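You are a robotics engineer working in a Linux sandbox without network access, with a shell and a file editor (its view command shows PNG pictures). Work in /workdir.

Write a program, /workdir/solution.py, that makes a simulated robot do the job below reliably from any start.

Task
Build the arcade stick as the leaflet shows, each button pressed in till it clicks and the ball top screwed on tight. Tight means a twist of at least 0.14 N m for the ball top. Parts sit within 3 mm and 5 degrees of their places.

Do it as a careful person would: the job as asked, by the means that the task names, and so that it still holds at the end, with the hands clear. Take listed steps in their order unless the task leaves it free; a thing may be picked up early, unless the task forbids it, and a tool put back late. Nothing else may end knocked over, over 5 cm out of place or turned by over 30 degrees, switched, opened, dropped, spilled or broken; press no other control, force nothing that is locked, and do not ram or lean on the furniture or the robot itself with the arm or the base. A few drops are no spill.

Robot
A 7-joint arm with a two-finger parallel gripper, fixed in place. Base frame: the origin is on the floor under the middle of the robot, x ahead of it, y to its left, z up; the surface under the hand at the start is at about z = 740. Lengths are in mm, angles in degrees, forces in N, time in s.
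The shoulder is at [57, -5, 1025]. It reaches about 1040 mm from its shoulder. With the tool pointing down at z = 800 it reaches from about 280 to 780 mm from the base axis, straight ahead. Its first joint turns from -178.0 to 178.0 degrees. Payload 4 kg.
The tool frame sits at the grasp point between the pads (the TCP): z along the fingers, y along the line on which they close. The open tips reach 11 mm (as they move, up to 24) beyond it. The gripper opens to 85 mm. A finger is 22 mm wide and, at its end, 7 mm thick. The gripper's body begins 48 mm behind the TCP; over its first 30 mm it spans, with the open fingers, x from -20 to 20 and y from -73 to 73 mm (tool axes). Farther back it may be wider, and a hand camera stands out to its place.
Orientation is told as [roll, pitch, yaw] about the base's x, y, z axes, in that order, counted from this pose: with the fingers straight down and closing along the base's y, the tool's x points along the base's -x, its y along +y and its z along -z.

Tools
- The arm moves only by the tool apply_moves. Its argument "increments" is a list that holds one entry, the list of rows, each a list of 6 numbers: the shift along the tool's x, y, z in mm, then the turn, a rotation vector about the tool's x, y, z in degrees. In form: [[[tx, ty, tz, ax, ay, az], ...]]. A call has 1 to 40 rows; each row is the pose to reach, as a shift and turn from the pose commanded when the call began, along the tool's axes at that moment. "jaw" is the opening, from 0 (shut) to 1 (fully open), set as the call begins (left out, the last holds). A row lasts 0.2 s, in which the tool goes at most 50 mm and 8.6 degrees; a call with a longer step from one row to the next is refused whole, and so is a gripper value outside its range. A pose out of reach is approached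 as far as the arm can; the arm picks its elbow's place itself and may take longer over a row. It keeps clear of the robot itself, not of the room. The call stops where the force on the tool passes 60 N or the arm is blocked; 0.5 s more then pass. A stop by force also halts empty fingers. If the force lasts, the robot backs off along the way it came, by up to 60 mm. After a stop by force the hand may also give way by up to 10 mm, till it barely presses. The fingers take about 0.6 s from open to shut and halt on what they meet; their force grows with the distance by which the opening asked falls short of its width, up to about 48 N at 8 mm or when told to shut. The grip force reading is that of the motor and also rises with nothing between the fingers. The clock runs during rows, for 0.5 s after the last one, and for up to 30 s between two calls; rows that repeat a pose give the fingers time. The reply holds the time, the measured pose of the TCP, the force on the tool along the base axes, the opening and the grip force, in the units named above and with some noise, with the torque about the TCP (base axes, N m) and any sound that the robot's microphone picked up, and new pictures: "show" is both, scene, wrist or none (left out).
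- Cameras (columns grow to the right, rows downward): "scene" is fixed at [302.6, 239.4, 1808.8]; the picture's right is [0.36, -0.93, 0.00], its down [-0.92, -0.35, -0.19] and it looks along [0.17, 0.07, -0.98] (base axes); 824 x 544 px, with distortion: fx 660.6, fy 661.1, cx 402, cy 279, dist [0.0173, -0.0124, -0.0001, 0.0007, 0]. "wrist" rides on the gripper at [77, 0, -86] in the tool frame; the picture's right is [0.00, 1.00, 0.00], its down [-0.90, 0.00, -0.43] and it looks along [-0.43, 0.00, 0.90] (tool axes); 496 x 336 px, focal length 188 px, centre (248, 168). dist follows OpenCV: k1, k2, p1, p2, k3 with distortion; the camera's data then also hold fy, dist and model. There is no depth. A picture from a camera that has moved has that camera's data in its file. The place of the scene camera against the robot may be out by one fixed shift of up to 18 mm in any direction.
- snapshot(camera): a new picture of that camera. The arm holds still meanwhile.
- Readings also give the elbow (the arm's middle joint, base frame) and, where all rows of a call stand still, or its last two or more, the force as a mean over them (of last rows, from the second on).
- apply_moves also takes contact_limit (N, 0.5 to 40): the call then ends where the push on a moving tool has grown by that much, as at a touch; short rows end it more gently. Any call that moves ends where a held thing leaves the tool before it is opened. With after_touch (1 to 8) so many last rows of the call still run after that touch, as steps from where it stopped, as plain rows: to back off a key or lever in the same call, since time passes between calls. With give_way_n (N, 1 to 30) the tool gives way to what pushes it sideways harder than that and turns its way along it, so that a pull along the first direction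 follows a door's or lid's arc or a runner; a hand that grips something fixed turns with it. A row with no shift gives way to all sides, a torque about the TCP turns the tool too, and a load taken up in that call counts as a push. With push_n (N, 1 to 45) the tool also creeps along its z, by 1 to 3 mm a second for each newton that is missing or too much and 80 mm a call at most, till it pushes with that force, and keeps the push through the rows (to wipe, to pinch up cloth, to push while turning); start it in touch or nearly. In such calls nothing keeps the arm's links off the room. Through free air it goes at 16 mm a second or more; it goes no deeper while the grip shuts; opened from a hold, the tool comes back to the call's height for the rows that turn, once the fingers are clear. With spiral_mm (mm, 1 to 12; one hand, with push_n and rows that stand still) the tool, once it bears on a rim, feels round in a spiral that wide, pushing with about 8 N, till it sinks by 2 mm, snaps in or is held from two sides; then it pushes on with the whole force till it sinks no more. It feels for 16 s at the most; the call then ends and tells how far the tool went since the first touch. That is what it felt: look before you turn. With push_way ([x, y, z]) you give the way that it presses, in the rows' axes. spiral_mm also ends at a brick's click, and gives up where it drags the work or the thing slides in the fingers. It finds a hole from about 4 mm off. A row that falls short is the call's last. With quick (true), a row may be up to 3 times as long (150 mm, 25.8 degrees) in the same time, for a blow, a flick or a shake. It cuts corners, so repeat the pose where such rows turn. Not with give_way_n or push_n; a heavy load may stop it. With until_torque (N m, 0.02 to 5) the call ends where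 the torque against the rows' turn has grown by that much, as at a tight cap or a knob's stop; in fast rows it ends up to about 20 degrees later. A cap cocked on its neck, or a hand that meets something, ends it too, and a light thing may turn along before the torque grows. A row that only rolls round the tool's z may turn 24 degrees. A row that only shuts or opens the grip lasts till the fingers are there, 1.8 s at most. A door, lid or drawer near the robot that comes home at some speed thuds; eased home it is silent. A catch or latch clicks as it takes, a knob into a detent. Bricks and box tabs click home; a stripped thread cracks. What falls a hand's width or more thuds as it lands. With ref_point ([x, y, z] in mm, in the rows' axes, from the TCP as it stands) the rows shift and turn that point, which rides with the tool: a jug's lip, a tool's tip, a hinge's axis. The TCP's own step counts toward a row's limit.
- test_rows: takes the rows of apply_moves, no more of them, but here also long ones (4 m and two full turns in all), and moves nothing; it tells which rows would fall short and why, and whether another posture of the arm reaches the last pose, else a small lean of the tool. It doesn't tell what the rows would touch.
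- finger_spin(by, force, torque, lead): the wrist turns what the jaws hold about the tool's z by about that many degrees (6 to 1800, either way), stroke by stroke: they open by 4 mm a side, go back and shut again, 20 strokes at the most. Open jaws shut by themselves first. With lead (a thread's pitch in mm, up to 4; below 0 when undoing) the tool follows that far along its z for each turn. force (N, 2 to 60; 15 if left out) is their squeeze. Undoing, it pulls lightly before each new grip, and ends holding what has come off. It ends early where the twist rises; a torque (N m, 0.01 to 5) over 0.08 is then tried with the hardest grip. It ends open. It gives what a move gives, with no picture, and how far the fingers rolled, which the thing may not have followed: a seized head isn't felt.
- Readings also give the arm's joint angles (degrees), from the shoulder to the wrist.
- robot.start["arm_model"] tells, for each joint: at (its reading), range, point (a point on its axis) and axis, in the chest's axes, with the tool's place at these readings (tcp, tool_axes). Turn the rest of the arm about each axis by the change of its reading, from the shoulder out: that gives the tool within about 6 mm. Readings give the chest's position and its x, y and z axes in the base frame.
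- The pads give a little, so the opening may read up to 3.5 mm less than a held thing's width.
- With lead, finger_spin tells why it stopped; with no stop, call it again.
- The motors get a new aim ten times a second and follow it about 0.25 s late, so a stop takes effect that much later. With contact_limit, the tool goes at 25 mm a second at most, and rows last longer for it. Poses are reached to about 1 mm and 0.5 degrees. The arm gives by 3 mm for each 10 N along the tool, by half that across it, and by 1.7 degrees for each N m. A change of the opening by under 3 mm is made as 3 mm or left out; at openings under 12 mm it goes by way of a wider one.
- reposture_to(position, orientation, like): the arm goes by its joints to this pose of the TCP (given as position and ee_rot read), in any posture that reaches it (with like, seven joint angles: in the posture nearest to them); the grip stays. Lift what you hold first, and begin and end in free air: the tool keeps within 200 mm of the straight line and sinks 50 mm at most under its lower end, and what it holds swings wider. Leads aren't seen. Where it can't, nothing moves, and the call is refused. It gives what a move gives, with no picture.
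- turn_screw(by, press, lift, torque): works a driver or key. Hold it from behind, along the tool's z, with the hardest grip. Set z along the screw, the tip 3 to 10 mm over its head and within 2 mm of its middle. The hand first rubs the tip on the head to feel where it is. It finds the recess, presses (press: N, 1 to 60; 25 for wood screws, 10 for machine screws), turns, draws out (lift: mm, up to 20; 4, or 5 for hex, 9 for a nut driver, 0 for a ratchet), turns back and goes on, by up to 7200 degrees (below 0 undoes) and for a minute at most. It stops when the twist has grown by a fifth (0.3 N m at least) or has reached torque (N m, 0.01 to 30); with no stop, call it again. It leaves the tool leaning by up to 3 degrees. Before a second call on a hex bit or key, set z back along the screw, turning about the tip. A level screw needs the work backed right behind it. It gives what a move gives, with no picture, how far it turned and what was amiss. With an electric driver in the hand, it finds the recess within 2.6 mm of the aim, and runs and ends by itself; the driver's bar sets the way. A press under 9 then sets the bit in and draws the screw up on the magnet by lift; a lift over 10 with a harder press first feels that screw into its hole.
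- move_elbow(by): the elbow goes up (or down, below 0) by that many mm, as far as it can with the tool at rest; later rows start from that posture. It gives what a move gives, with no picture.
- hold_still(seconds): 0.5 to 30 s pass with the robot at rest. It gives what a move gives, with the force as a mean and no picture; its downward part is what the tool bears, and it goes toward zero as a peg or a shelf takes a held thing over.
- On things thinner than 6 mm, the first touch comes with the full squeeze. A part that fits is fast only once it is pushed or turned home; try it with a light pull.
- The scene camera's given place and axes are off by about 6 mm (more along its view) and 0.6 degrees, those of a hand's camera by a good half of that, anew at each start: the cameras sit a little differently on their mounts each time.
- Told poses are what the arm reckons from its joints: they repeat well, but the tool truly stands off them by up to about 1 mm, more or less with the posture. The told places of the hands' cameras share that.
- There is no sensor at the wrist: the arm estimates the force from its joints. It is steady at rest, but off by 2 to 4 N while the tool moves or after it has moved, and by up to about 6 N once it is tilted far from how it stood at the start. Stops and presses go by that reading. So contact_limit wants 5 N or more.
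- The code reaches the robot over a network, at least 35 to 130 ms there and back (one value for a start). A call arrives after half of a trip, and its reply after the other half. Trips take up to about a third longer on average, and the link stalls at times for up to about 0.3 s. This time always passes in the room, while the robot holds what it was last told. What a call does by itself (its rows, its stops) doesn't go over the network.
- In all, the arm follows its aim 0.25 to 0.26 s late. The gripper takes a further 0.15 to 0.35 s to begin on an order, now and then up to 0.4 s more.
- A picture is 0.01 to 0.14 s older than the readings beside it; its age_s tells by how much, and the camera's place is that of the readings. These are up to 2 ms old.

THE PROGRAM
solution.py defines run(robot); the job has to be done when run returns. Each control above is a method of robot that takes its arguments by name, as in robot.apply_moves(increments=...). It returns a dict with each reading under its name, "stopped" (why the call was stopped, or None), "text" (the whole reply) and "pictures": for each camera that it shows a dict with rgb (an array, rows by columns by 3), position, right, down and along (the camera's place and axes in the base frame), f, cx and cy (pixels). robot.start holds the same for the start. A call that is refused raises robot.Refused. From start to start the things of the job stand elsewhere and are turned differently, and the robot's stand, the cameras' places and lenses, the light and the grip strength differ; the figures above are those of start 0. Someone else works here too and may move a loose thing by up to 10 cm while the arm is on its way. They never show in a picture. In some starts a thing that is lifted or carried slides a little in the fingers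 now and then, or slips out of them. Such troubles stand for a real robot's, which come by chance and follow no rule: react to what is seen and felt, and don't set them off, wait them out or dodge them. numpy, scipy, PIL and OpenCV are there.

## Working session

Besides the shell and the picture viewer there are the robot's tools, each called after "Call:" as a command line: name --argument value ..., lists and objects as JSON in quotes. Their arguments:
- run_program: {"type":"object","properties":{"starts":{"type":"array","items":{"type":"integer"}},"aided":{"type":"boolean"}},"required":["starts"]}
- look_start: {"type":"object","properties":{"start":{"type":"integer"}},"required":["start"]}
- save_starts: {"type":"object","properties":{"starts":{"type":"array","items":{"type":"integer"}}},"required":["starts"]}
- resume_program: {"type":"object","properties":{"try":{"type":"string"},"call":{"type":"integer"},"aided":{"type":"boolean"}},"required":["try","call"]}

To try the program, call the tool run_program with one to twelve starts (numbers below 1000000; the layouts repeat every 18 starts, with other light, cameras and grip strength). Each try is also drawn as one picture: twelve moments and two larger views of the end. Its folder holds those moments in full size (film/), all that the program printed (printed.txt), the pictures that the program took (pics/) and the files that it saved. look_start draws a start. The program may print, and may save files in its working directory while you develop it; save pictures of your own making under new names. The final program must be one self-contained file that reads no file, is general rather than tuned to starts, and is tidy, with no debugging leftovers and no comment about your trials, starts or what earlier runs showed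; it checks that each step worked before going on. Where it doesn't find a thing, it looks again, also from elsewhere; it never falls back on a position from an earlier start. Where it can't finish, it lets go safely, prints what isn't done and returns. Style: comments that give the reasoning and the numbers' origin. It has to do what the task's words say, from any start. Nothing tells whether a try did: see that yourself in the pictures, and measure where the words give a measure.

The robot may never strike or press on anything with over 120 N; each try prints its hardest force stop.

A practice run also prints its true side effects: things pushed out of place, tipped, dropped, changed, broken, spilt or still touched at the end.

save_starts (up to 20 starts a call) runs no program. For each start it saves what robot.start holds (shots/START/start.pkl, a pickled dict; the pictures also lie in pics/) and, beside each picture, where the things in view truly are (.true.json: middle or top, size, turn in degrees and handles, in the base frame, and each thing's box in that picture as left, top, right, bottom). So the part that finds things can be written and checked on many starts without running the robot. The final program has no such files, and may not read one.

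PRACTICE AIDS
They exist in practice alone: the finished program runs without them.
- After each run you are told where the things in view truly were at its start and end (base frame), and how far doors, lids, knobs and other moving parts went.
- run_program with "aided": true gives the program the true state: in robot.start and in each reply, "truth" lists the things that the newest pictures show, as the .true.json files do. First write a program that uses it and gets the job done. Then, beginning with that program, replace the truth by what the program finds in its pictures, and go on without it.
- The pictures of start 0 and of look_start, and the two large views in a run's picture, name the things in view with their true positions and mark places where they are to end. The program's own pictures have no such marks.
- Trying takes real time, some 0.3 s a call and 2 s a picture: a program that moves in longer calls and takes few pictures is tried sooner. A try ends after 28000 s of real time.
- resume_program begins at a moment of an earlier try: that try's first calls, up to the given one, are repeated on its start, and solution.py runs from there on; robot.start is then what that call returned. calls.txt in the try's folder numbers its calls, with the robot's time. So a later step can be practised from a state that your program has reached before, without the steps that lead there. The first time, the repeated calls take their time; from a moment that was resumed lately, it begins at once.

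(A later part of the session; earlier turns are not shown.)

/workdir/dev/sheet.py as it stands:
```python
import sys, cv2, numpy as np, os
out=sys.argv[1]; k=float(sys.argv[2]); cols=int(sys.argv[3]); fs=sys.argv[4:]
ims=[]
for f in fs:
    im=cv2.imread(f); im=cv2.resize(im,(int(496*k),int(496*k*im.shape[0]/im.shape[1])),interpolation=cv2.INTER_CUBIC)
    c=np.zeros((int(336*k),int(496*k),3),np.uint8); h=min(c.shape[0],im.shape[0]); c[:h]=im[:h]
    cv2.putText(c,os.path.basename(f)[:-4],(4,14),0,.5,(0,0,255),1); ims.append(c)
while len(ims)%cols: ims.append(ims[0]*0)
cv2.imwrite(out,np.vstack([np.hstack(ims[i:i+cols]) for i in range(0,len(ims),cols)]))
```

View /workdir/start0/pics/000_scene.png

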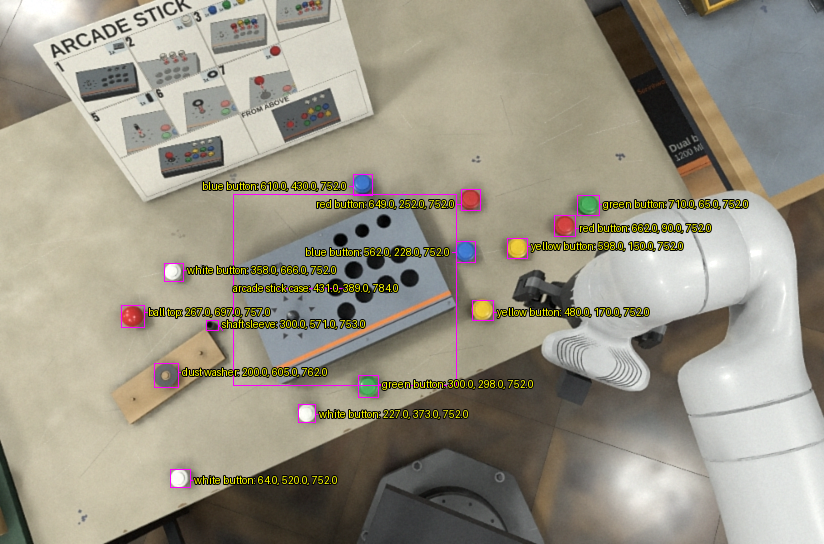

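View /workdir/dev/m0.png

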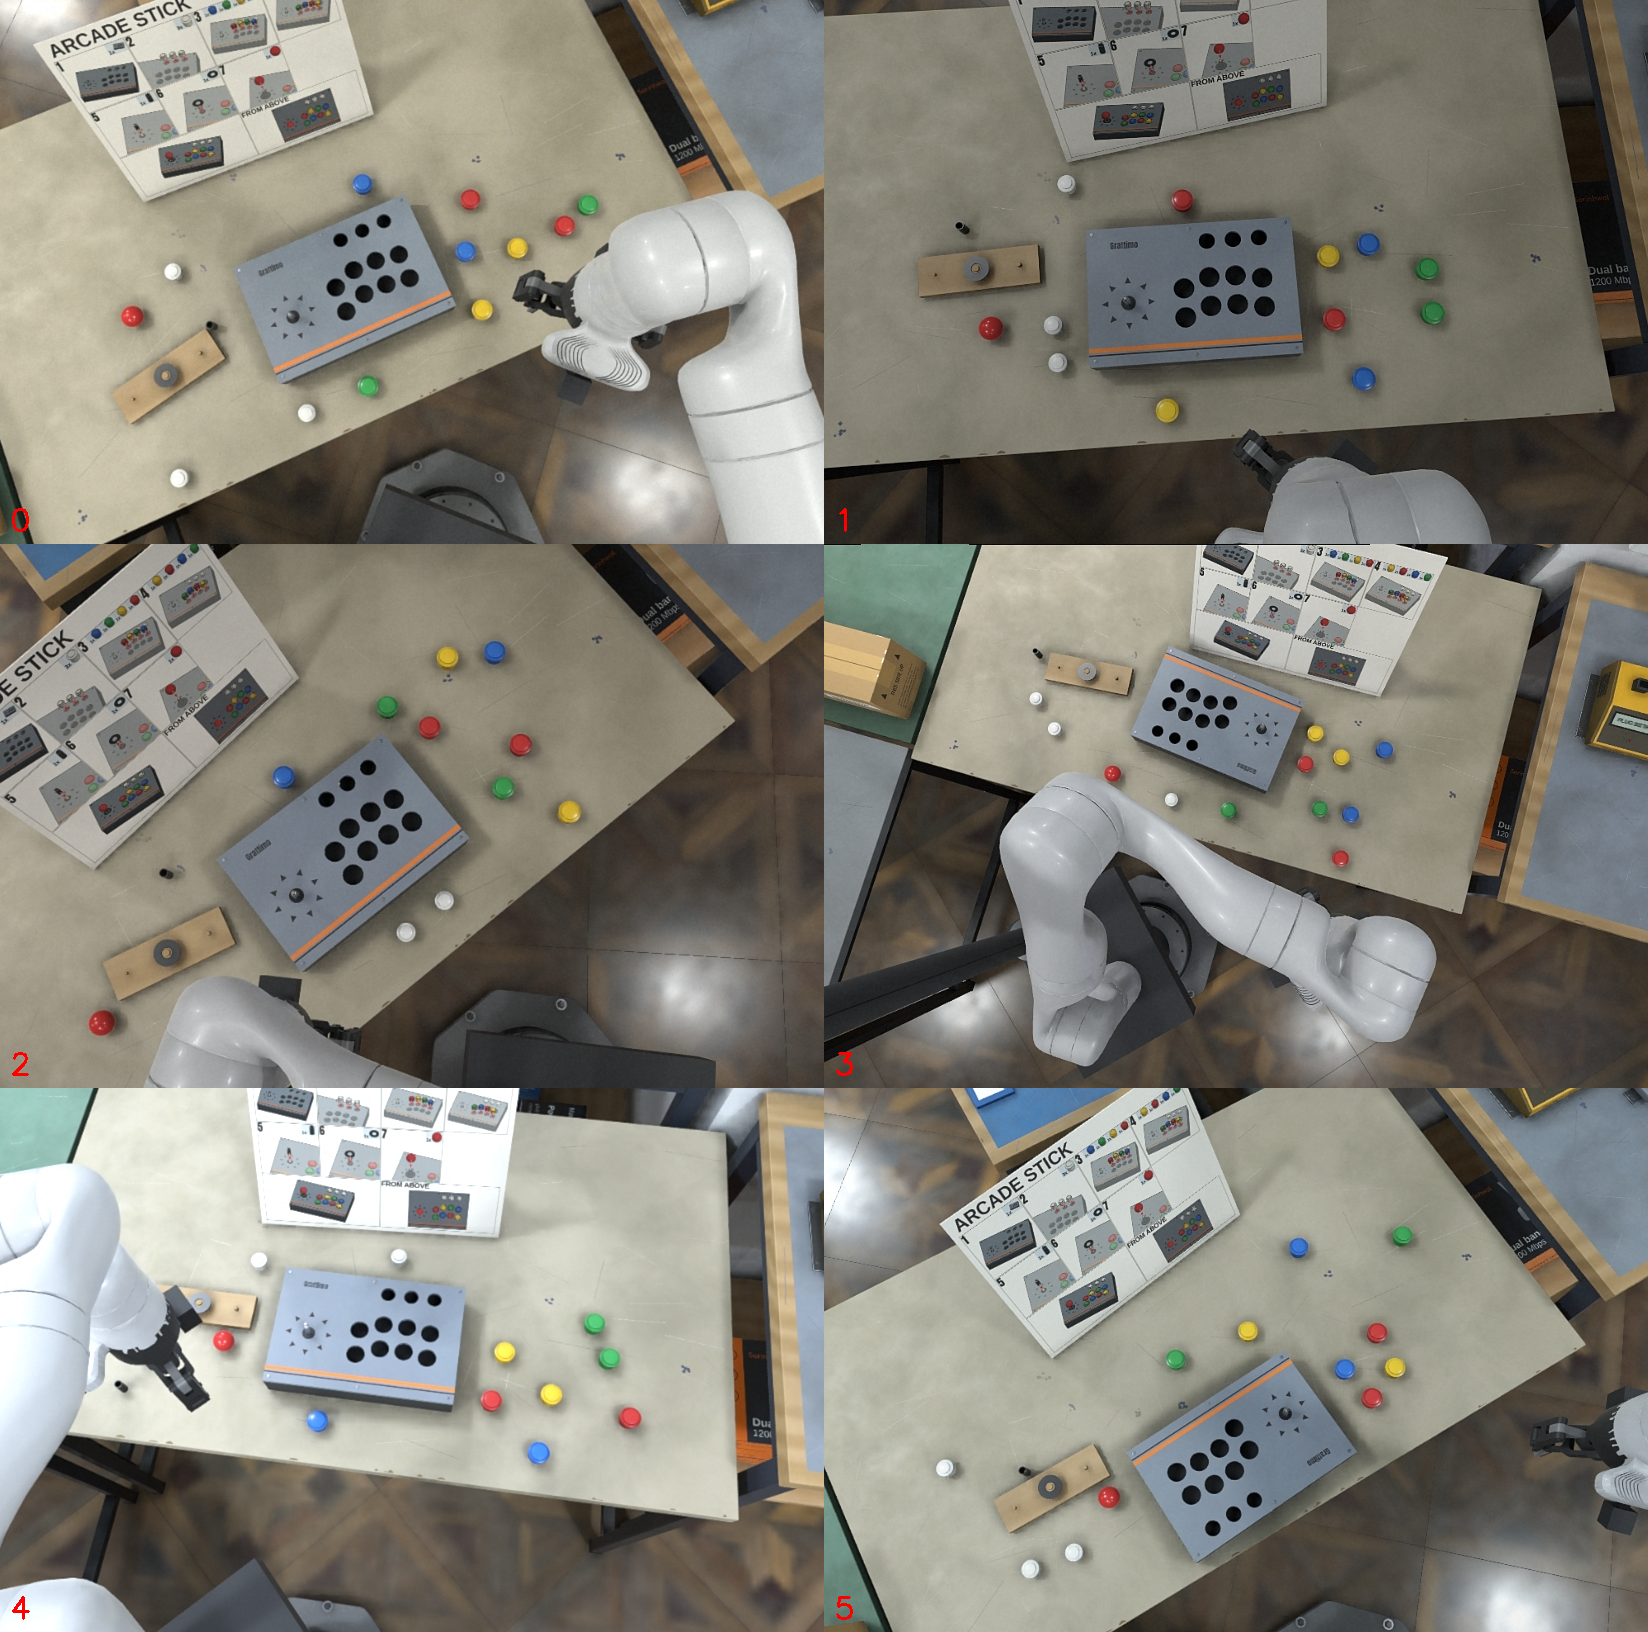

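```bash
cd /workdir && ls runs/006_start0/pics runs/007_start11/pics shots/0 shots/0/pics && cat shots/0/pics/*scene.true.json | head -80; cat runs/006_start0/printed.txt | cut -c1-260
```

```text
runs/006_start0/pics:
000_scene.json
000_scene.png
000_wrist.json
000_wrist.png
003_wrist.json
003_wrist.png
004_wrist.json
004_wrist.png
006_wrist.json
006_wrist.png
007_wrist.json
007_wrist.png
009_wrist.json
009_wrist.png
011_wrist.json
011_wrist.png
014_wrist.json
014_wrist.png
018_wrist.json
018_wrist.png
020_wrist.json
020_wrist.png
022_wrist.json
022_wrist.png
024_wrist.json
024_wrist.png
036_wrist.json
036_wrist.png
040_wrist.json
040_wrist.png
043_wrist.json
043_wrist.png
047_wrist.json
047_wrist.png
051_wrist.json
051_wrist.png
052_wrist.json
052_wrist.png
054_wrist.json
054_wrist.png
066_wrist.json
066_wrist.png
069_wrist.json
069_wrist.png
072_wrist.json
072_wrist.png
076_wrist.json
076_wrist.png
080_wrist.json
080_wrist.png
081_wrist.json
081_wrist.png
083_wrist.json
083_wrist.png
094_wrist.json
094_wrist.png
098_wrist.json
098_wrist.png
100_wrist.json
100_wrist.png
104_wrist.json
104_wrist.png
106_wrist.json
106_wrist.png
108_wrist.json
108_wrist.png
112_wrist.json
112_wrist.png
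114_wrist.json
114_wrist.png
118_wrist.json
118_wrist.png
120_wrist.json
120_wrist.png
122_wrist.json
122_wrist.png
126_wrist.json
126_wrist.png
128_wrist.json
128_wrist.png
133_wrist.json
133_wrist.png
135_wrist.json
135_wrist.png
138_wrist.json
138_wrist.png
141_wrist.json
141_wrist.png
144_wrist.json
144_wrist.png

runs/007_start11/pics:
000_scene.json
000_scene.png
000_wrist.json
000_wrist.png
003_wrist.json
003_wrist.png
004_wrist.json
004_wrist.png
006_wrist.json
006_wrist.png
007_wrist.json
007_wrist.png
009_wrist.json
009_wrist.png
040_wrist.json
040_wrist.png
041_wrist.json
041_wrist.png
042_wrist.json
042_wrist.png
044_wrist.json
044_wrist.png
048_wrist.json
048_wrist.png
049_wrist.json
049_wrist.png
053_wrist.json
053_wrist.png
054_wrist.json
054_wrist.png
058_wrist.json
058_wrist.png
059_wrist.json
059_wrist.png
063_wrist.json
063_wrist.png
065_wrist.json
065_wrist.png

shots/0:
pics
start.pkl

shots/0/pics:
000_scene.json
000_scene.png
000_scene.true.json
000_wrist.json
000_wrist.png
000_wrist.true.json
{"time_s": 0.0, "things": [{"name": "arcade stick case", "centre": [431.0, 389.0, 784.0], "size": [300.0, 200.0, 88.0], "yaw": -45.0, "tilt": 0, "foot_top_z": [740.0, 828.0], "box": [233, 194, 456, 385]}, {"name": "shaft sleeve", "centre": [300.0, 571.0, 753.0], "size": [13.0, 12.0, 26.0], "yaw": -16.0, "tilt": 0, "foot_top_z": [740.0, 766.0], "box": [206, 320, 218, 330]}, {"name": "dust washer", "centre": [200.0, 605.0, 762.0], "size": [38.0, 36.0, 2.0], "yaw": -34.0, "tilt": 0, "foot_top_z": [761.0, 763.0], "box": [154, 363, 178, 387]}, {"name": "red button", "centre": [649.0, 252.0, 752.0], "size": [33.0, 33.0, 25.0], "yaw": -152.0, "tilt": 0, "foot_top_z": [740.0, 765.0], "box": [461, 189, 480, 210]}, {"name": "yellow button", "centre": [598.0, 150.0, 752.0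], "size": [33.0, 33.0, 25.0], "yaw": -161.0, "tilt": 0, "foot_top_z": [740.0, 765.0], "box": [507, 238, 527, 258]}, {"name": "green button", "centre": [300.0, 298.0, 752.0], "size": [33.0, 33.0, 25.0], "yaw": -178.0, "tilt": 0, "foot_top_z": [740.0, 765.0], "box": [358, 375, 378, 397]}, {"name": "blue button", "centre": [610.0, 430.0, 752.0], "size": [33.0, 33.0, 25.0], "yaw": -131.0, "tilt": 0, "foot_top_z": [740.0, 765.0], "box": [353, 174, 372, 195]}, {"name": "green button", "centre": [710.0, 65.0, 752.0], "size": [33.0, 33.0, 25.0], "yaw": 45.0, "tilt": 0, "foot_top_z": [740.0, 765.0], "box": [577, 195, 599, 215]}, {"name": "blue button", "centre": [562.0, 228.0, 752.0], "size": [33.0, 33.0, 25.0], "yaw": 105.0, "tilt": 0, "foot_top_z": [740.0, 765.0], "box": [456, 241, 475, 262]}, {"name": "red button", "centre": [662.0, 90.0, 752.0], "size": [33.0, 33.0, 25.0], "yaw": 37.0, "tilt": 0, "foot_top_z": [740.0, 765.0], "box": [554, 215, 575, 236]}, {"name": "yellow button", "centre": [480.0, 170.0, 752.0], "size": [33.0, 33.0, 25.0], "yaw": -42.0, "tilt": 0, "foot_top_z": [740.0, 765.0], "box": [472, 300, 493, 320]}, {"name": "white button", "centre": [64.0, 520.0, 752.0], "size": [27.0, 27.0, 25.0], "yaw": -131.0, "tilt": 0, "foot_top_z": [740.0, 765.0], "box": [170, 469, 190, 487]}, {"name": "white button", "centre": [358.0, 666.0, 752.0], "size": [27.0, 27.0, 25.0], "yaw": -122.0, "tilt": 0, "foot_top_z": [740.0, 765.0], "box": [164, 263, 183, 281]}, {"name": "white button", "centre": [227.0, 373.0, 752.0], "size": [27.0, 27.0, 25.0], "yaw": -79.0, "tilt": 0, "foot_top_z": [740.0, 765.0], "box": [298, 404, 315, 422]}, {"name": "ball top", "centre": [267.0, 697.0, 757.0], "size": [35.0, 35.0, 34.0], "yaw": -1.0, "tilt": 0, "foot_top_z": [740.0, 774.0], "box": [121,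 305, 144, 327]}]}cal p [415.  316.4 864.9] err [-0.38  0.25  0.57] [-0.17 -0.2   0.14] F [0.7, 1.7, 0.6] w 85.0 0.1 None 10.2 
cal p [435.5 387.8 870.4] err [-0.08 -0.4  -0.2 ] [-0.1  -0.    0.16] F [-0.5, 1.0, 0.1] w 85.0 0.1 None 13.1 
cal p [438.  336.7 851.1] err [-0.31  0.15  0.1 ] [ 0.1  -0.1  -0.04] F [-0.8, 1.4, 0.0] w 85.0 0.0 None 15.9 
cal p [489.1 327.5 870.6] err [-0.2  -0.32  0.  ] [-0.1  -0.2   0.16] F [-0.6, 0.0, -0.4] w 85.0 0.1 None 18.7 
cal p [457.9 354.  878.4] err [-0.08 -0.05 -0.58] [ 0.09 -0.2  -0.04] F [-1.7, -0.4, -0.9] w 85.0 0.1 None 21.5 
cal [ -2.65   0.51  -2.87   0.21   0.32   0.05 430.46 388.39 789.98 -44.45   0.1    0.07] 0.16815914436616441
over p [227.1 373.  805. ] err [0.1 0.  0. ] [0.   0.   0.08] F [-0.8, -0.3, 0.8] w 43.0 0.2 None 25.3 
down p [226.6 372.6 777.9] err [-0.4  -0.4  -0.54] [0.   0.   0.08] F [-0.9, 0.6, -0.7] w 43.0 0.1 None 26.5 
shut p [226.6 372.6 777.9] err [-0.4  -0.4  -0.54] [0.   0.   0.08] F [-1.0, 0.6, -0.5] w 27.3 47.4 None 28.9 
hover p [498.6 421.9 833.8] err [-0.12 -0.38 -0.64] [-0.2  -0.1   0.11] F [-1.1, 0.3, -0.3] w 27.3 47.7 None 33.7 
insert p [499.1 422.  819.8] err [ 0.38 -0.28  0.36] [-0.3   0.1   0.11] F [2.5, 1.0, 0.8] w 27.3 48.0 None 37.3 
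in p [499.1 422.  819.6] err [ 0.38 -0.28  0.16] [-0.3   0.1   0.11] F [2.6, 1.1, 0.8] w 27.3 47.5 None 38.5 
open p [498.6 422.  819.2] err [-0.12 -0.28 -0.24] [-0.1  -0.4   0.11] F [-0.7, 1.0, 0.5] w 33.2 0.1 None 40.7 
closed p [498.7 422.4 843.7] err [-0.02  0.12 -0.3 ] [-0.1  -0.    0.21] F [-1.2, 0.7, 0.3] w 0.0 33.9 None 43.8 
touchbtn p [498.7 422.6 823.8] err [-0.02  0.32  5.8 ] [-0.1  -0.    0.11] F [-0.5, 0.8, 0.5] w 0.0 38.0 stopped in row 13: the force on the tool changed by as much as was asked; the commanded pose now lies on the row's line, as far along as the tool got 47.2 
press20 p [498.8 422.6 823.5] err [ 0.1  0.  -0.3] [-0.   0.2  0.1] F [-6.4, -5.4, 20.9] w 0.0 37.5 None 48.9 
press28 p [498.8 422.6 823.3] err [ 0.   0.  -0.2] [-0.   0.1  0. ] F [-8.6, -7.4, 28.1] w 0.0 37.6 None 50.7 
press34 p [498.5 422.  822.4] err [-0.3 -0.6 -0.9] [ 0.   0.  -0.1] F [-11.0, -9.9, 34.0] w 0.0 37.5 None 52.5 {'heard': 'snap'}
press40 p [498.5 422.  822.3] err [ 0.   0.  -0.1] [0.  0.1 0. ] F [-12.8, -11.8, 39.9] w 0.0 38.2 None 54.3 
press45 p [498.5 422.  822.3] err [0. 0. 0.] [0. 0. 0.] F [-14.2, -13.0, 44.4] w 0.0 38.2 None 56.1 
still p [498.5 422.  822.3] err [0. 0. 0.] [0.  0.1 0. ] F [-14.2, -13.0, 44.4] w 0.0 37.7 None 57.4 
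after p [498.9 422.5 832. ] err [0. 0. 0.] [0. 0. 0.] F [-0.7, 0.6, -0.6] w 51.4 0.1 None 60.7 
over p [649.4 252.3 804.2] err [ 0.4  0.3 -0.8] [-0.   -0.1  -0.14] F [-0.4, 0.8, 0.5] w 48.3 0.1 None 65.1 
down p [649.6 252.4 777.6] err [ 0.6   0.4  -0.34] [-0.   -0.1  -0.14] F [-0.4, 0.4, -0.8] w 48.3 0.0 None 66.2 
shut p [649.6 252.4 777.8] err [ 0.6   0.4  -0.14] [-0.   -0.1  -0.14] F [-0.4, 0.5, -0.6] w 32.9 47.8 None 68.8 
hover p [424.4 399.7 834.2] err [-0.29  0.05  0.26] [0.3  0.   0.02] F [-1.5, 0.8, -0.7] w 32.9 48.0 None 74.9 
insert p [426.  400.1 827.1] err [1.31 0.45 8.16] [0.3  0.2  0.02] F [1.8, 2.5, -2.1] w 32.9 47.6 stopped in row 10: the force on the tool changed by as much as was asked; the commanded pose now lies on the row's line, as far along as the tool got 77.6 {'stopp
spiral p [426.4 399.9 814.2] err [  0.4  -0.2 -12.9] [-0.5 -0.8 -1.4] F [-0.8, -1.2, 12.1] w 32.9 47.3 None 95.8 {'the tool went since the first touch': [0.5, -0.4, 0.0]}
in p [426.5 400.  814.2] err [0.1 0.1 0. ] [0.  0.1 0. ] F [0.1, -1.6, 11.7] w 32.9 47.7 None 97.0 
open p [426.3 400.  814.2] err [-0.1  0.1  0. ] [0.1 0.1 0. ] F [-0.8, 0.0, -0.1] w 39.2 0.1 None 99.6 
closed p [424.8 398.7 837.2] err [ 0.11 -0.95 -6.8 ] [-0.1 -0.6 -0. ] F [-0.2, 1.7, -0.1] w 0.0 34.8 None 102.7 
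touchbtn p [424.9 399.2 824. ] err [ 0.21 -0.45  6.  ] [-0.1 -0.6 -0. ] F [-0.9, 1.0, 0.8] w 0.0 34.9 stopped in row 10: the force on the tool changed by as much as was asked; the commanded pose now lies on the row's line, as far along as the tool got 105.4 {'
press20 p [425.  399.3 823.7] err [ 0.1  0.1 -0.3] [-0.   0.5  0. ] F [-4.9, -3.1, 20.3] w 0.0 37.8 None 107.2 
press28 p [425.  399.3 823.6] err [ 0.   0.  -0.1] [0. 0. 0.] F [-6.3, -5.9, 27.5] w 0.0 38.2 None 109.0 
press34 p [424.6 398.8 822.6] err [-0.4 -0.5 -1. ] [0.  0.1 0. ] F [-7.5, -7.7, 34.1] w 0.0 37.7 None 110.8 {'heard': 'snap'}
press40 p [424.6 398.8 822.5] err [ 0.   0.  -0.1] [0. 0. 0.] F [-9.0, -9.6, 40.6] w 0.0 38.0 None 112.5 
press45 p [424.6 398.8 822.5] err [0. 0. 0.] [0.  0.1 0. ] F [-10.3, -11.1, 45.8] w 0.0 37.4 None 114.3 
still p [424.6 398.8 822.5] err [0. 0. 0.] [0. 0. 0.] F [-10.3, -11.0, 45.7] w 0.0 38.2 None 115.7 
after p [424.7 398.6 836.5] err [0.2 0.  0.2] [-0.   0.1  0. ] F [-0.2, 0.0, -0.7] w 51.4 0.0 None 118.8 
over p [479.3 169.8 803.9] err [-0.7 -0.2 -1.1] [-0.    0.2   0.04] F [-0.7, 1.9, -1.3] w 48.3 0.1 None 123.2 
down p [479.5 169.8 777.5] err [-0.5  -0.2  -0.44] [-0.    0.2   0.04] F [0.3, 0.8, -1.1] w 48.3 0.1 None 124.4 
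shut p [479.5 169.8 777.5] err [-0.5  -0.2  -0.44] [-0.    0.2   0.04] F [0.5, 0.9, -1.1] w 32.9 47.1 None 126.8 
hover p [462.3 384.6 833.8] err [-0.11 -0.13 -0.14] [0.2  0.   0.25] F [-0.5, 1.0, -1.7] w 32.9 47.6 None 133.4 
insert p [461.9 383.7 826.7] err [-0.51 -1.03  7.76] [0.2  0.   0.25] F [-0.5, 0.8, -0.1] w 32.9 47.7 stopped in row 10: the force on the tool changed by as much as was asked; the commanded pose now lies on the row's line, as far along as the tool got 135.9 {'
spiral p [462.3 383.2 814.4] err [  0.4  -0.5 -12.3] [-0.3 -0.4  0.4] F [-0.5, 0.7, 0.3] w 32.9 47.6 stopped in row 5: it sank and bears again, or is held from two sides; the commanded pose is now the measured one 146.4 {'the tool went since the first touch': 
in p [462.3 383.2 814.4] err [0. 0. 0.] [0. 0. 0.] F [0.0, 1.2, -0.1] w 32.9 48.4 None 147.6 
open p [463.4 382.  813.6] err [ 1.1 -1.2 -0.8] [-0.2 -0.   0. ] F [1.9, -1.0, -0.7] w 39.2 0.0 None 149.6 
closed p [462.7 385.  842.5] err [ 0.29  0.27 -1.5 ] [0. 0. 0.] F [-1.3, 0.3, -0.6] w 0.0 34.9 None 153.3 
touchbtn p [462.6 384.9 823.8] err [0.19 0.17 5.8 ] [0. 0. 0.] F [-1.6, 1.3, 0.4] w 0.0 37.6 stopped in row 13: the force on the tool changed by as much as was asked; the commanded pose now lies on the row's line, as far along as the tool got 156.4 {'stopped i
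press20 p [462.7 385.  823.5] err [ 0.1  0.1 -0.3] [0.  0.1 0. ] F [-6.4, -3.9, 19.7] w 0.0 37.8 None 158.2 
press28 p [462.7 385.1 823.4] err [ 0.   0.1 -0.1] [-0.   0.1  0. ] F [-8.9, -6.4, 29.4] w 0.0 37.9 None 159.9 
press34 p [462.4 384.8 822.6] err [-0.3 -0.3 -0.8] [0. 0. 0.] F [-9.6, -7.4, 33.5] w 0.0 38.2 None 161.8 {'heard': 'snap'}
press40 p [462.4 384.8 822.6] err [0. 0. 0.] [-0.   0.1  0. ] F [-10.7, -8.4, 39.5] w 0.0 38.5 None 163.5 
press45 p [462.4 384.8 822.6] err [0. 0. 0.] [0. 0. 0.] F [-12.0, -9.9, 44.5] w 0.0 38.1 None 165.3 
still p [462.4 384.8 822.6] err [0. 0. 0.] [0. 0. 0.] F [-12.1, -9.9, 44.5] w 0.0 37.6 None 166.7 
after p [463.  385.1 835.8] err [-0.4 -0.2 -0.4] [0. 0. 0.] F [-0.9, 0.5, -0.7] w 51.4 0.0 None 170.4 
over p [299.1 571.1 804.6] err [-0.9  0.1 -0.4] [ 0.1  0.1 -0.1] F [-0.7, 0.0, -0.1] w 28.3 0.1 None 176.1 
down p [299.3 570.3 781.3] err [-0.7 -0.7 -0.1] [ 0.1  0.1 -0.1] F [-0.3, 0.8, -0.2] w 28.3 0.1 None 177.3 
shut p [299.3 570.3 781.4] err [-0.7 -0.7  0. ] [ 0.1  0.1 -0.1] F [-0.3, 0.8, -0.2] w 12.9 48.1 None 179.7 
hover p [355.6 443.4 873.5] err [-0.77 -0.84 -0.9 ] [0.   0.   0.09] F [-0.3, 0.6, -0.2] w 12.9 47.2 None 185.6 
insert p [357.  444.3 833.3] err [0.63 0.06 0.9 ] [-0.    0.2   0.09] F [3.5, 2.1, 3.6] w 12.9 48.0 None 190.3 
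open p [357.1 444.3 833.3] err [0.73 0.06 0.9 ] [-0.    0.3   0.09] F [0.0, -0.2, -0.1] w 23.4 0.1 None 192.9 
after p [355.7 443.6 869.1] err [-0.67 -0.64 -0.9 ] [ 0.3  -0.1   0.09] F [-0.7, 1.0, -0.4] w 59.5 0.0 None 195.7 
over p [199.9 605.1 804.8] err [-0.1  0.1 -0.2] [0.1  0.1  0.27] F [-1.2, 0.0, 0.3] w 54.2 0.0 None 201.3 
down p [199.1 604.5 780.2] err [-0.9  -0.5  -0.81] [0.1  0.   0.27] F [-0.6, 1.3, -1.4] w 54.2 0.3 None 202.5 
shut p [199.  604.6 780.5] err [-1.   -0.4  -0.51] [ 0.1   0.1  -0.13] F [-0.3, 0.4, -0.6] w 36.4 47.9 None 204.9 
hover p [355.8 444.4 851.8] err [-0.57  0.16 -1.21] [-0.2   0.   -0.21] F [0.0, 0.8, -0.6] w 36.4 47.6 None 210.1 
insert p [355.9 444.7 837.7] err [-0.47  0.46 22.69] [-0.2   0.   -0.21] F [0.5, 1.9, 1.0] w 36.4 47.5 stopped in row 11: the force on the tool changed by as much as was asked; the commanded pose now lies on the row's line, as far along as the tool got 212.8 {
open p [356.1 443.8 837.8] err [ 0.2 -0.9  0.1] [ 0.  -0.   0.5] F [0.1, 1.2, -0.2] w 47.9 0.1 None 215.0 
after p [356.  443.7 870.3] err [ 0.1 -1.   0.3] [-0.   0.1  0.5] F [-0.9, 0.2, -1.0] w 59.8 0.0 None 217.6 
over p [268.1 696.8 800.7] err [ 1.1 -0.2  0.7] [0.3  0.3  0.16] F [-0.5, 1.6, -0.5] w 53.9 0.1 None 222.1 
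down p [268.  696.7 771.2] err [ 1.   -0.3   0.47] [0.2  0.1  0.16] F [-1.4, 0.5, 1.0] w 53.9 0.0 None 223.3 
shut p [267.9 696.8 771.5] err [ 0.9  -0.2   0.77] [0.2  0.1  0.16] F [-1.5, 0.7, 0.7] w 33.6 47.4 None 225.9 
hover p [355.9 443.2 863.7] err [-0.47 -1.04 -0.03] [0.3  0.   0.49] F [-0.3, -1.0, -1.3] w 33.6 47.4 None 231.4 
insert p [356.7 443.5 856.8] err [ 0.33 -0.74  8.07] [0.1  0.   0.49] F [1.3, 1.1, -0.4] w 33.6 47.6 stopped in row 8: the force on the tool changed by as much as was asked; the commanded pose now lies on the row's line, as far along as the tool got 233.6 {'st
on p [356.7 443.5 856.8] err [0. 0. 0.] [0. 0. 0.] F [0.9, 0.8, -0.5] w 33.6 48.0 None 234.8 
spin p [356.8 443.5 855.7] err [0. 0. 0.] [0. 0. 0.] F [-0.3, 0.2, 0.3] w 48.6 0.0 None 300.7 {'fingers rolled': 920.0, 'strokes': 6}
spun p [356.8 443.4 855.6] err [ 0.  -0.1 -0.1] [0.  0.1 0. ] F [-0.4, 0.2, 0.3] w 48.6 0.1 None 301.9 
spin p [356.7 443.  854. ] err [0. 0. 0.] [0. 0. 0.] F [-0.3, 0.9, -0.4] w 49.3 0.1 None 362.0 {'fingers rolled': 720.0, 'strokes': 5}
spun p [356.7 443.  854.1] err [0.  0.  0.1] [0. 0. 0.] F [-0.3, 0.9, -0.5] w 49.3 0.0 None 363.2 
spin p [356.5 444.  855.8] err [0. 0. 0.] [0. 0. 0.] F [0.2, 0.8, -0.8] w 49.3 0.1 the twist at the wrist rose to the torque asked for 419.9 {'fingers rolled': 502.0, 'strokes': 5}
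spun p [356.5 444.  855.7] err [ 0.   0.  -0.1] [0. 0. 0.] F [0.1, 0.7, -0.8] w 49.3 0.1 None 421.0 
```

View /workdir/dev/m6.png

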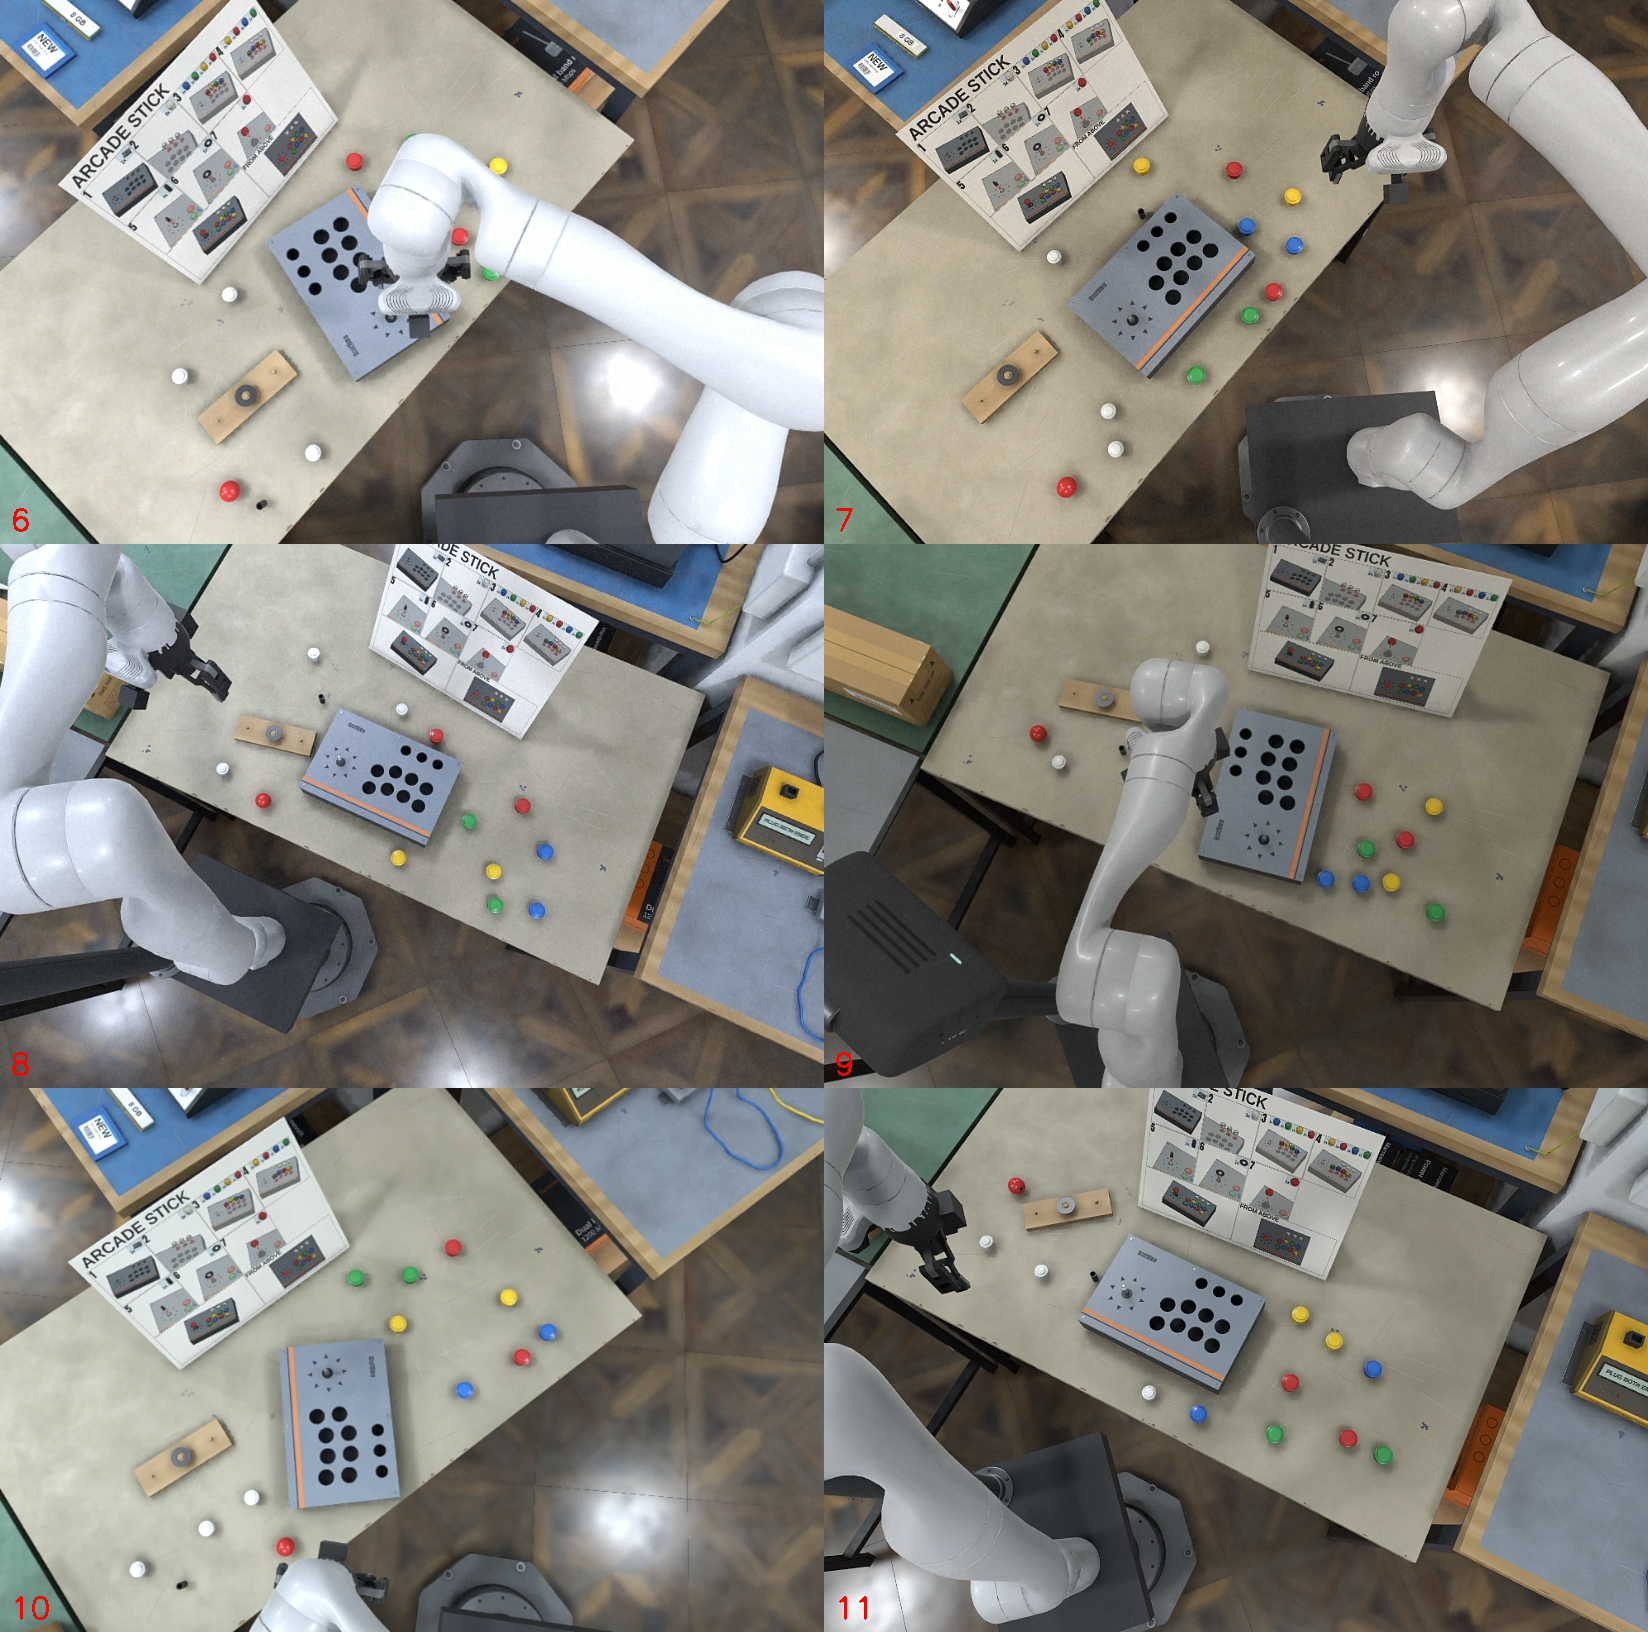

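View /workdir/dev/m12.png

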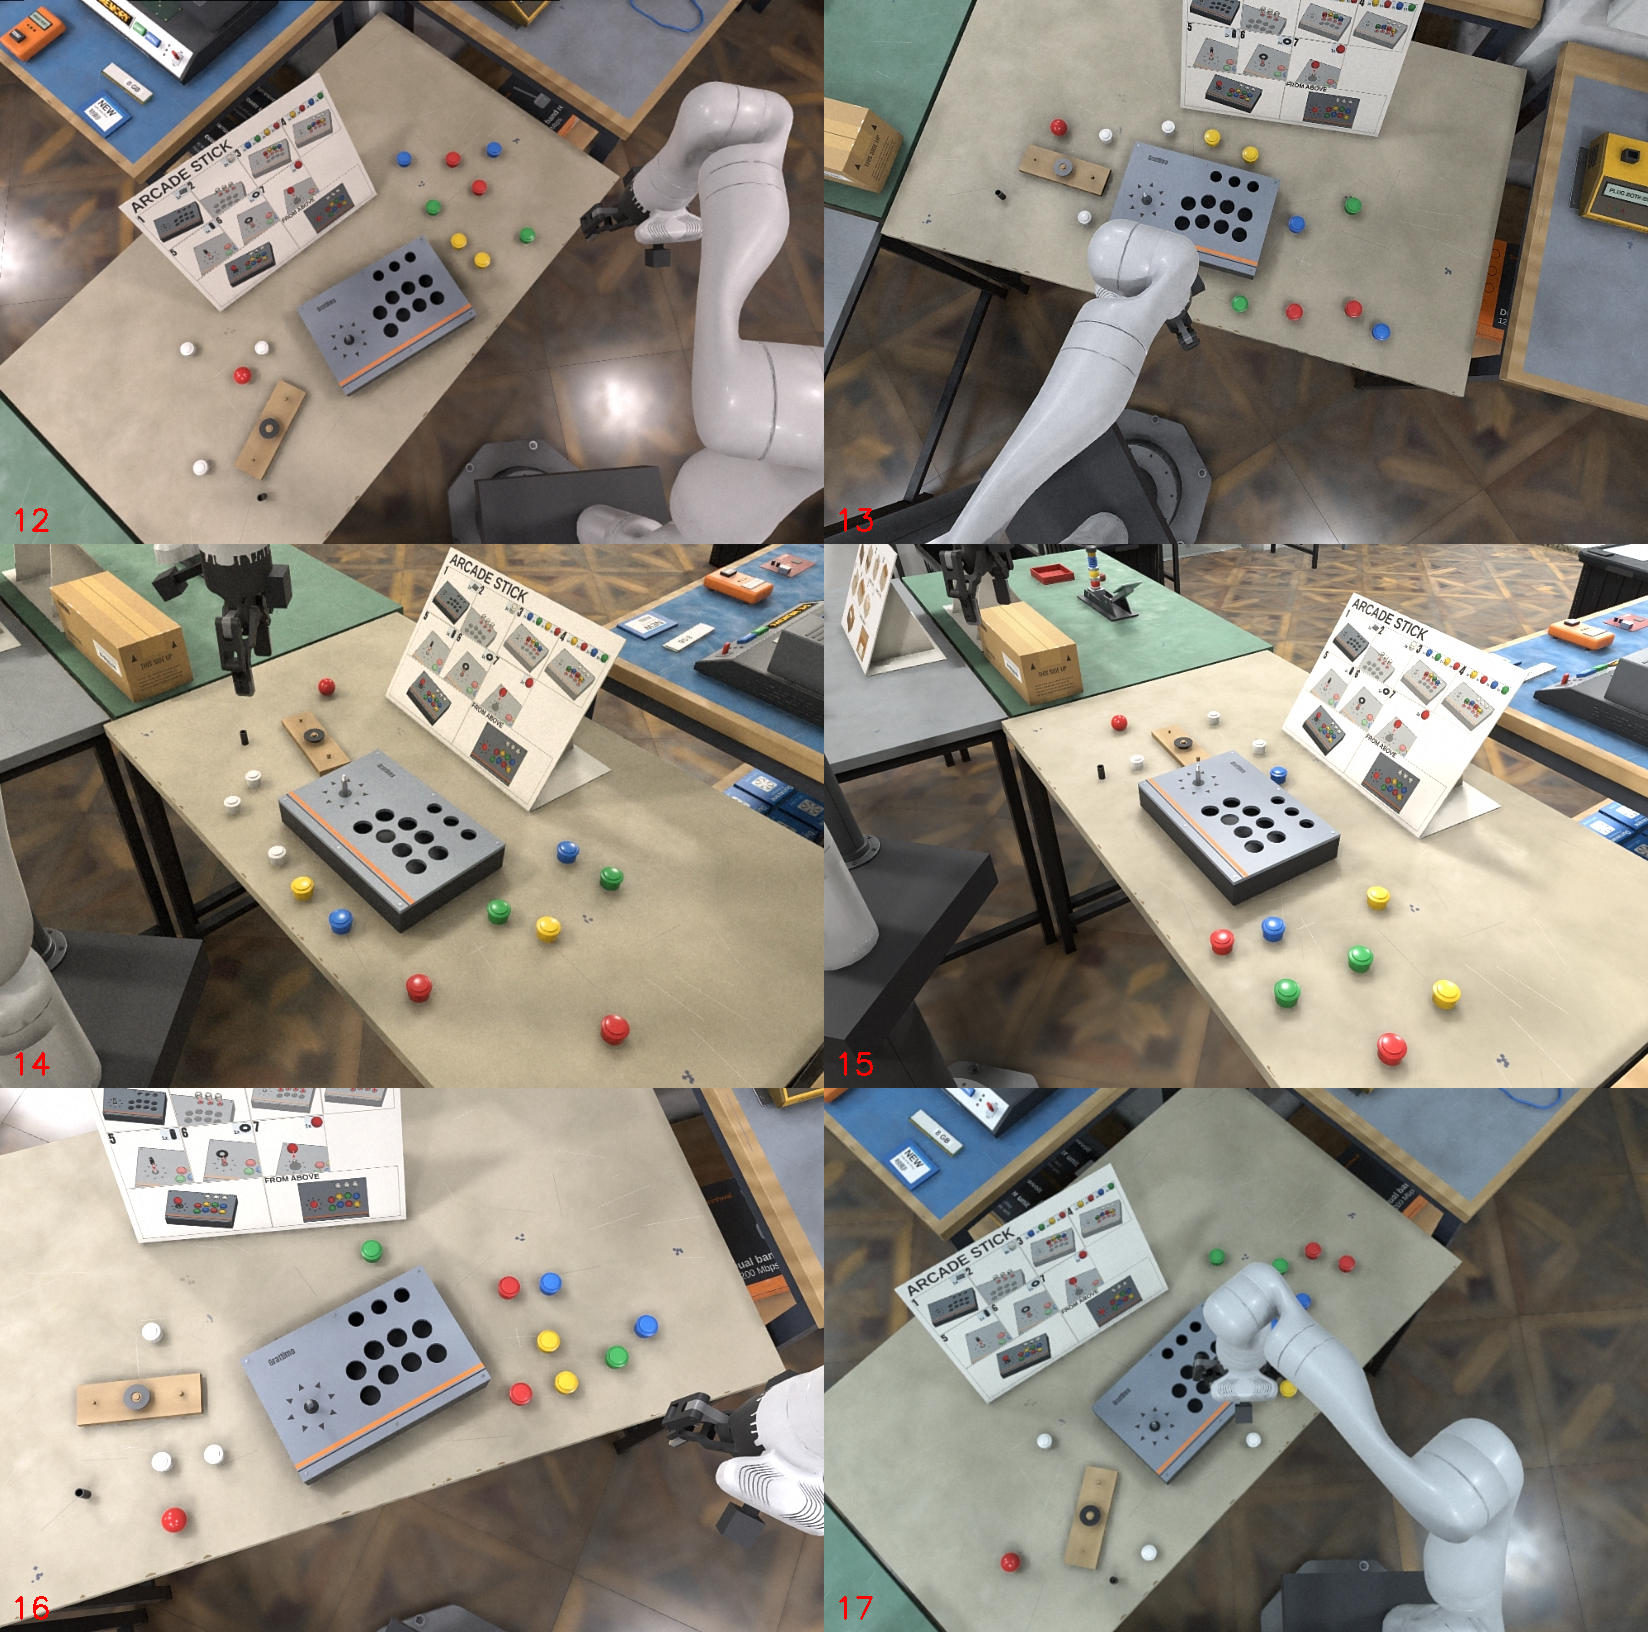

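```bash
cd /workdir && P=runs/006_start0/pics; python dev/sheet.py dev/s.png 1 4 $P/006_wrist.png $P/011_wrist.png $P/014_wrist.png $P/018_wrist.png $P/036_wrist.png $P/040_wrist.png $P/043_wrist.png $P/047_wrist.png $P/098_wrist.png $P/100_wrist.png $P/104_wrist.png $P/108_wrist.png $P/112_wrist.png $P/114_wrist.png $P/118_wrist.png $P/122_wrist.png $P/126_wrist.png $P/128_wrist.png $P/133_wrist.png $P/144_wrist.png
```

```text
(no output)
```

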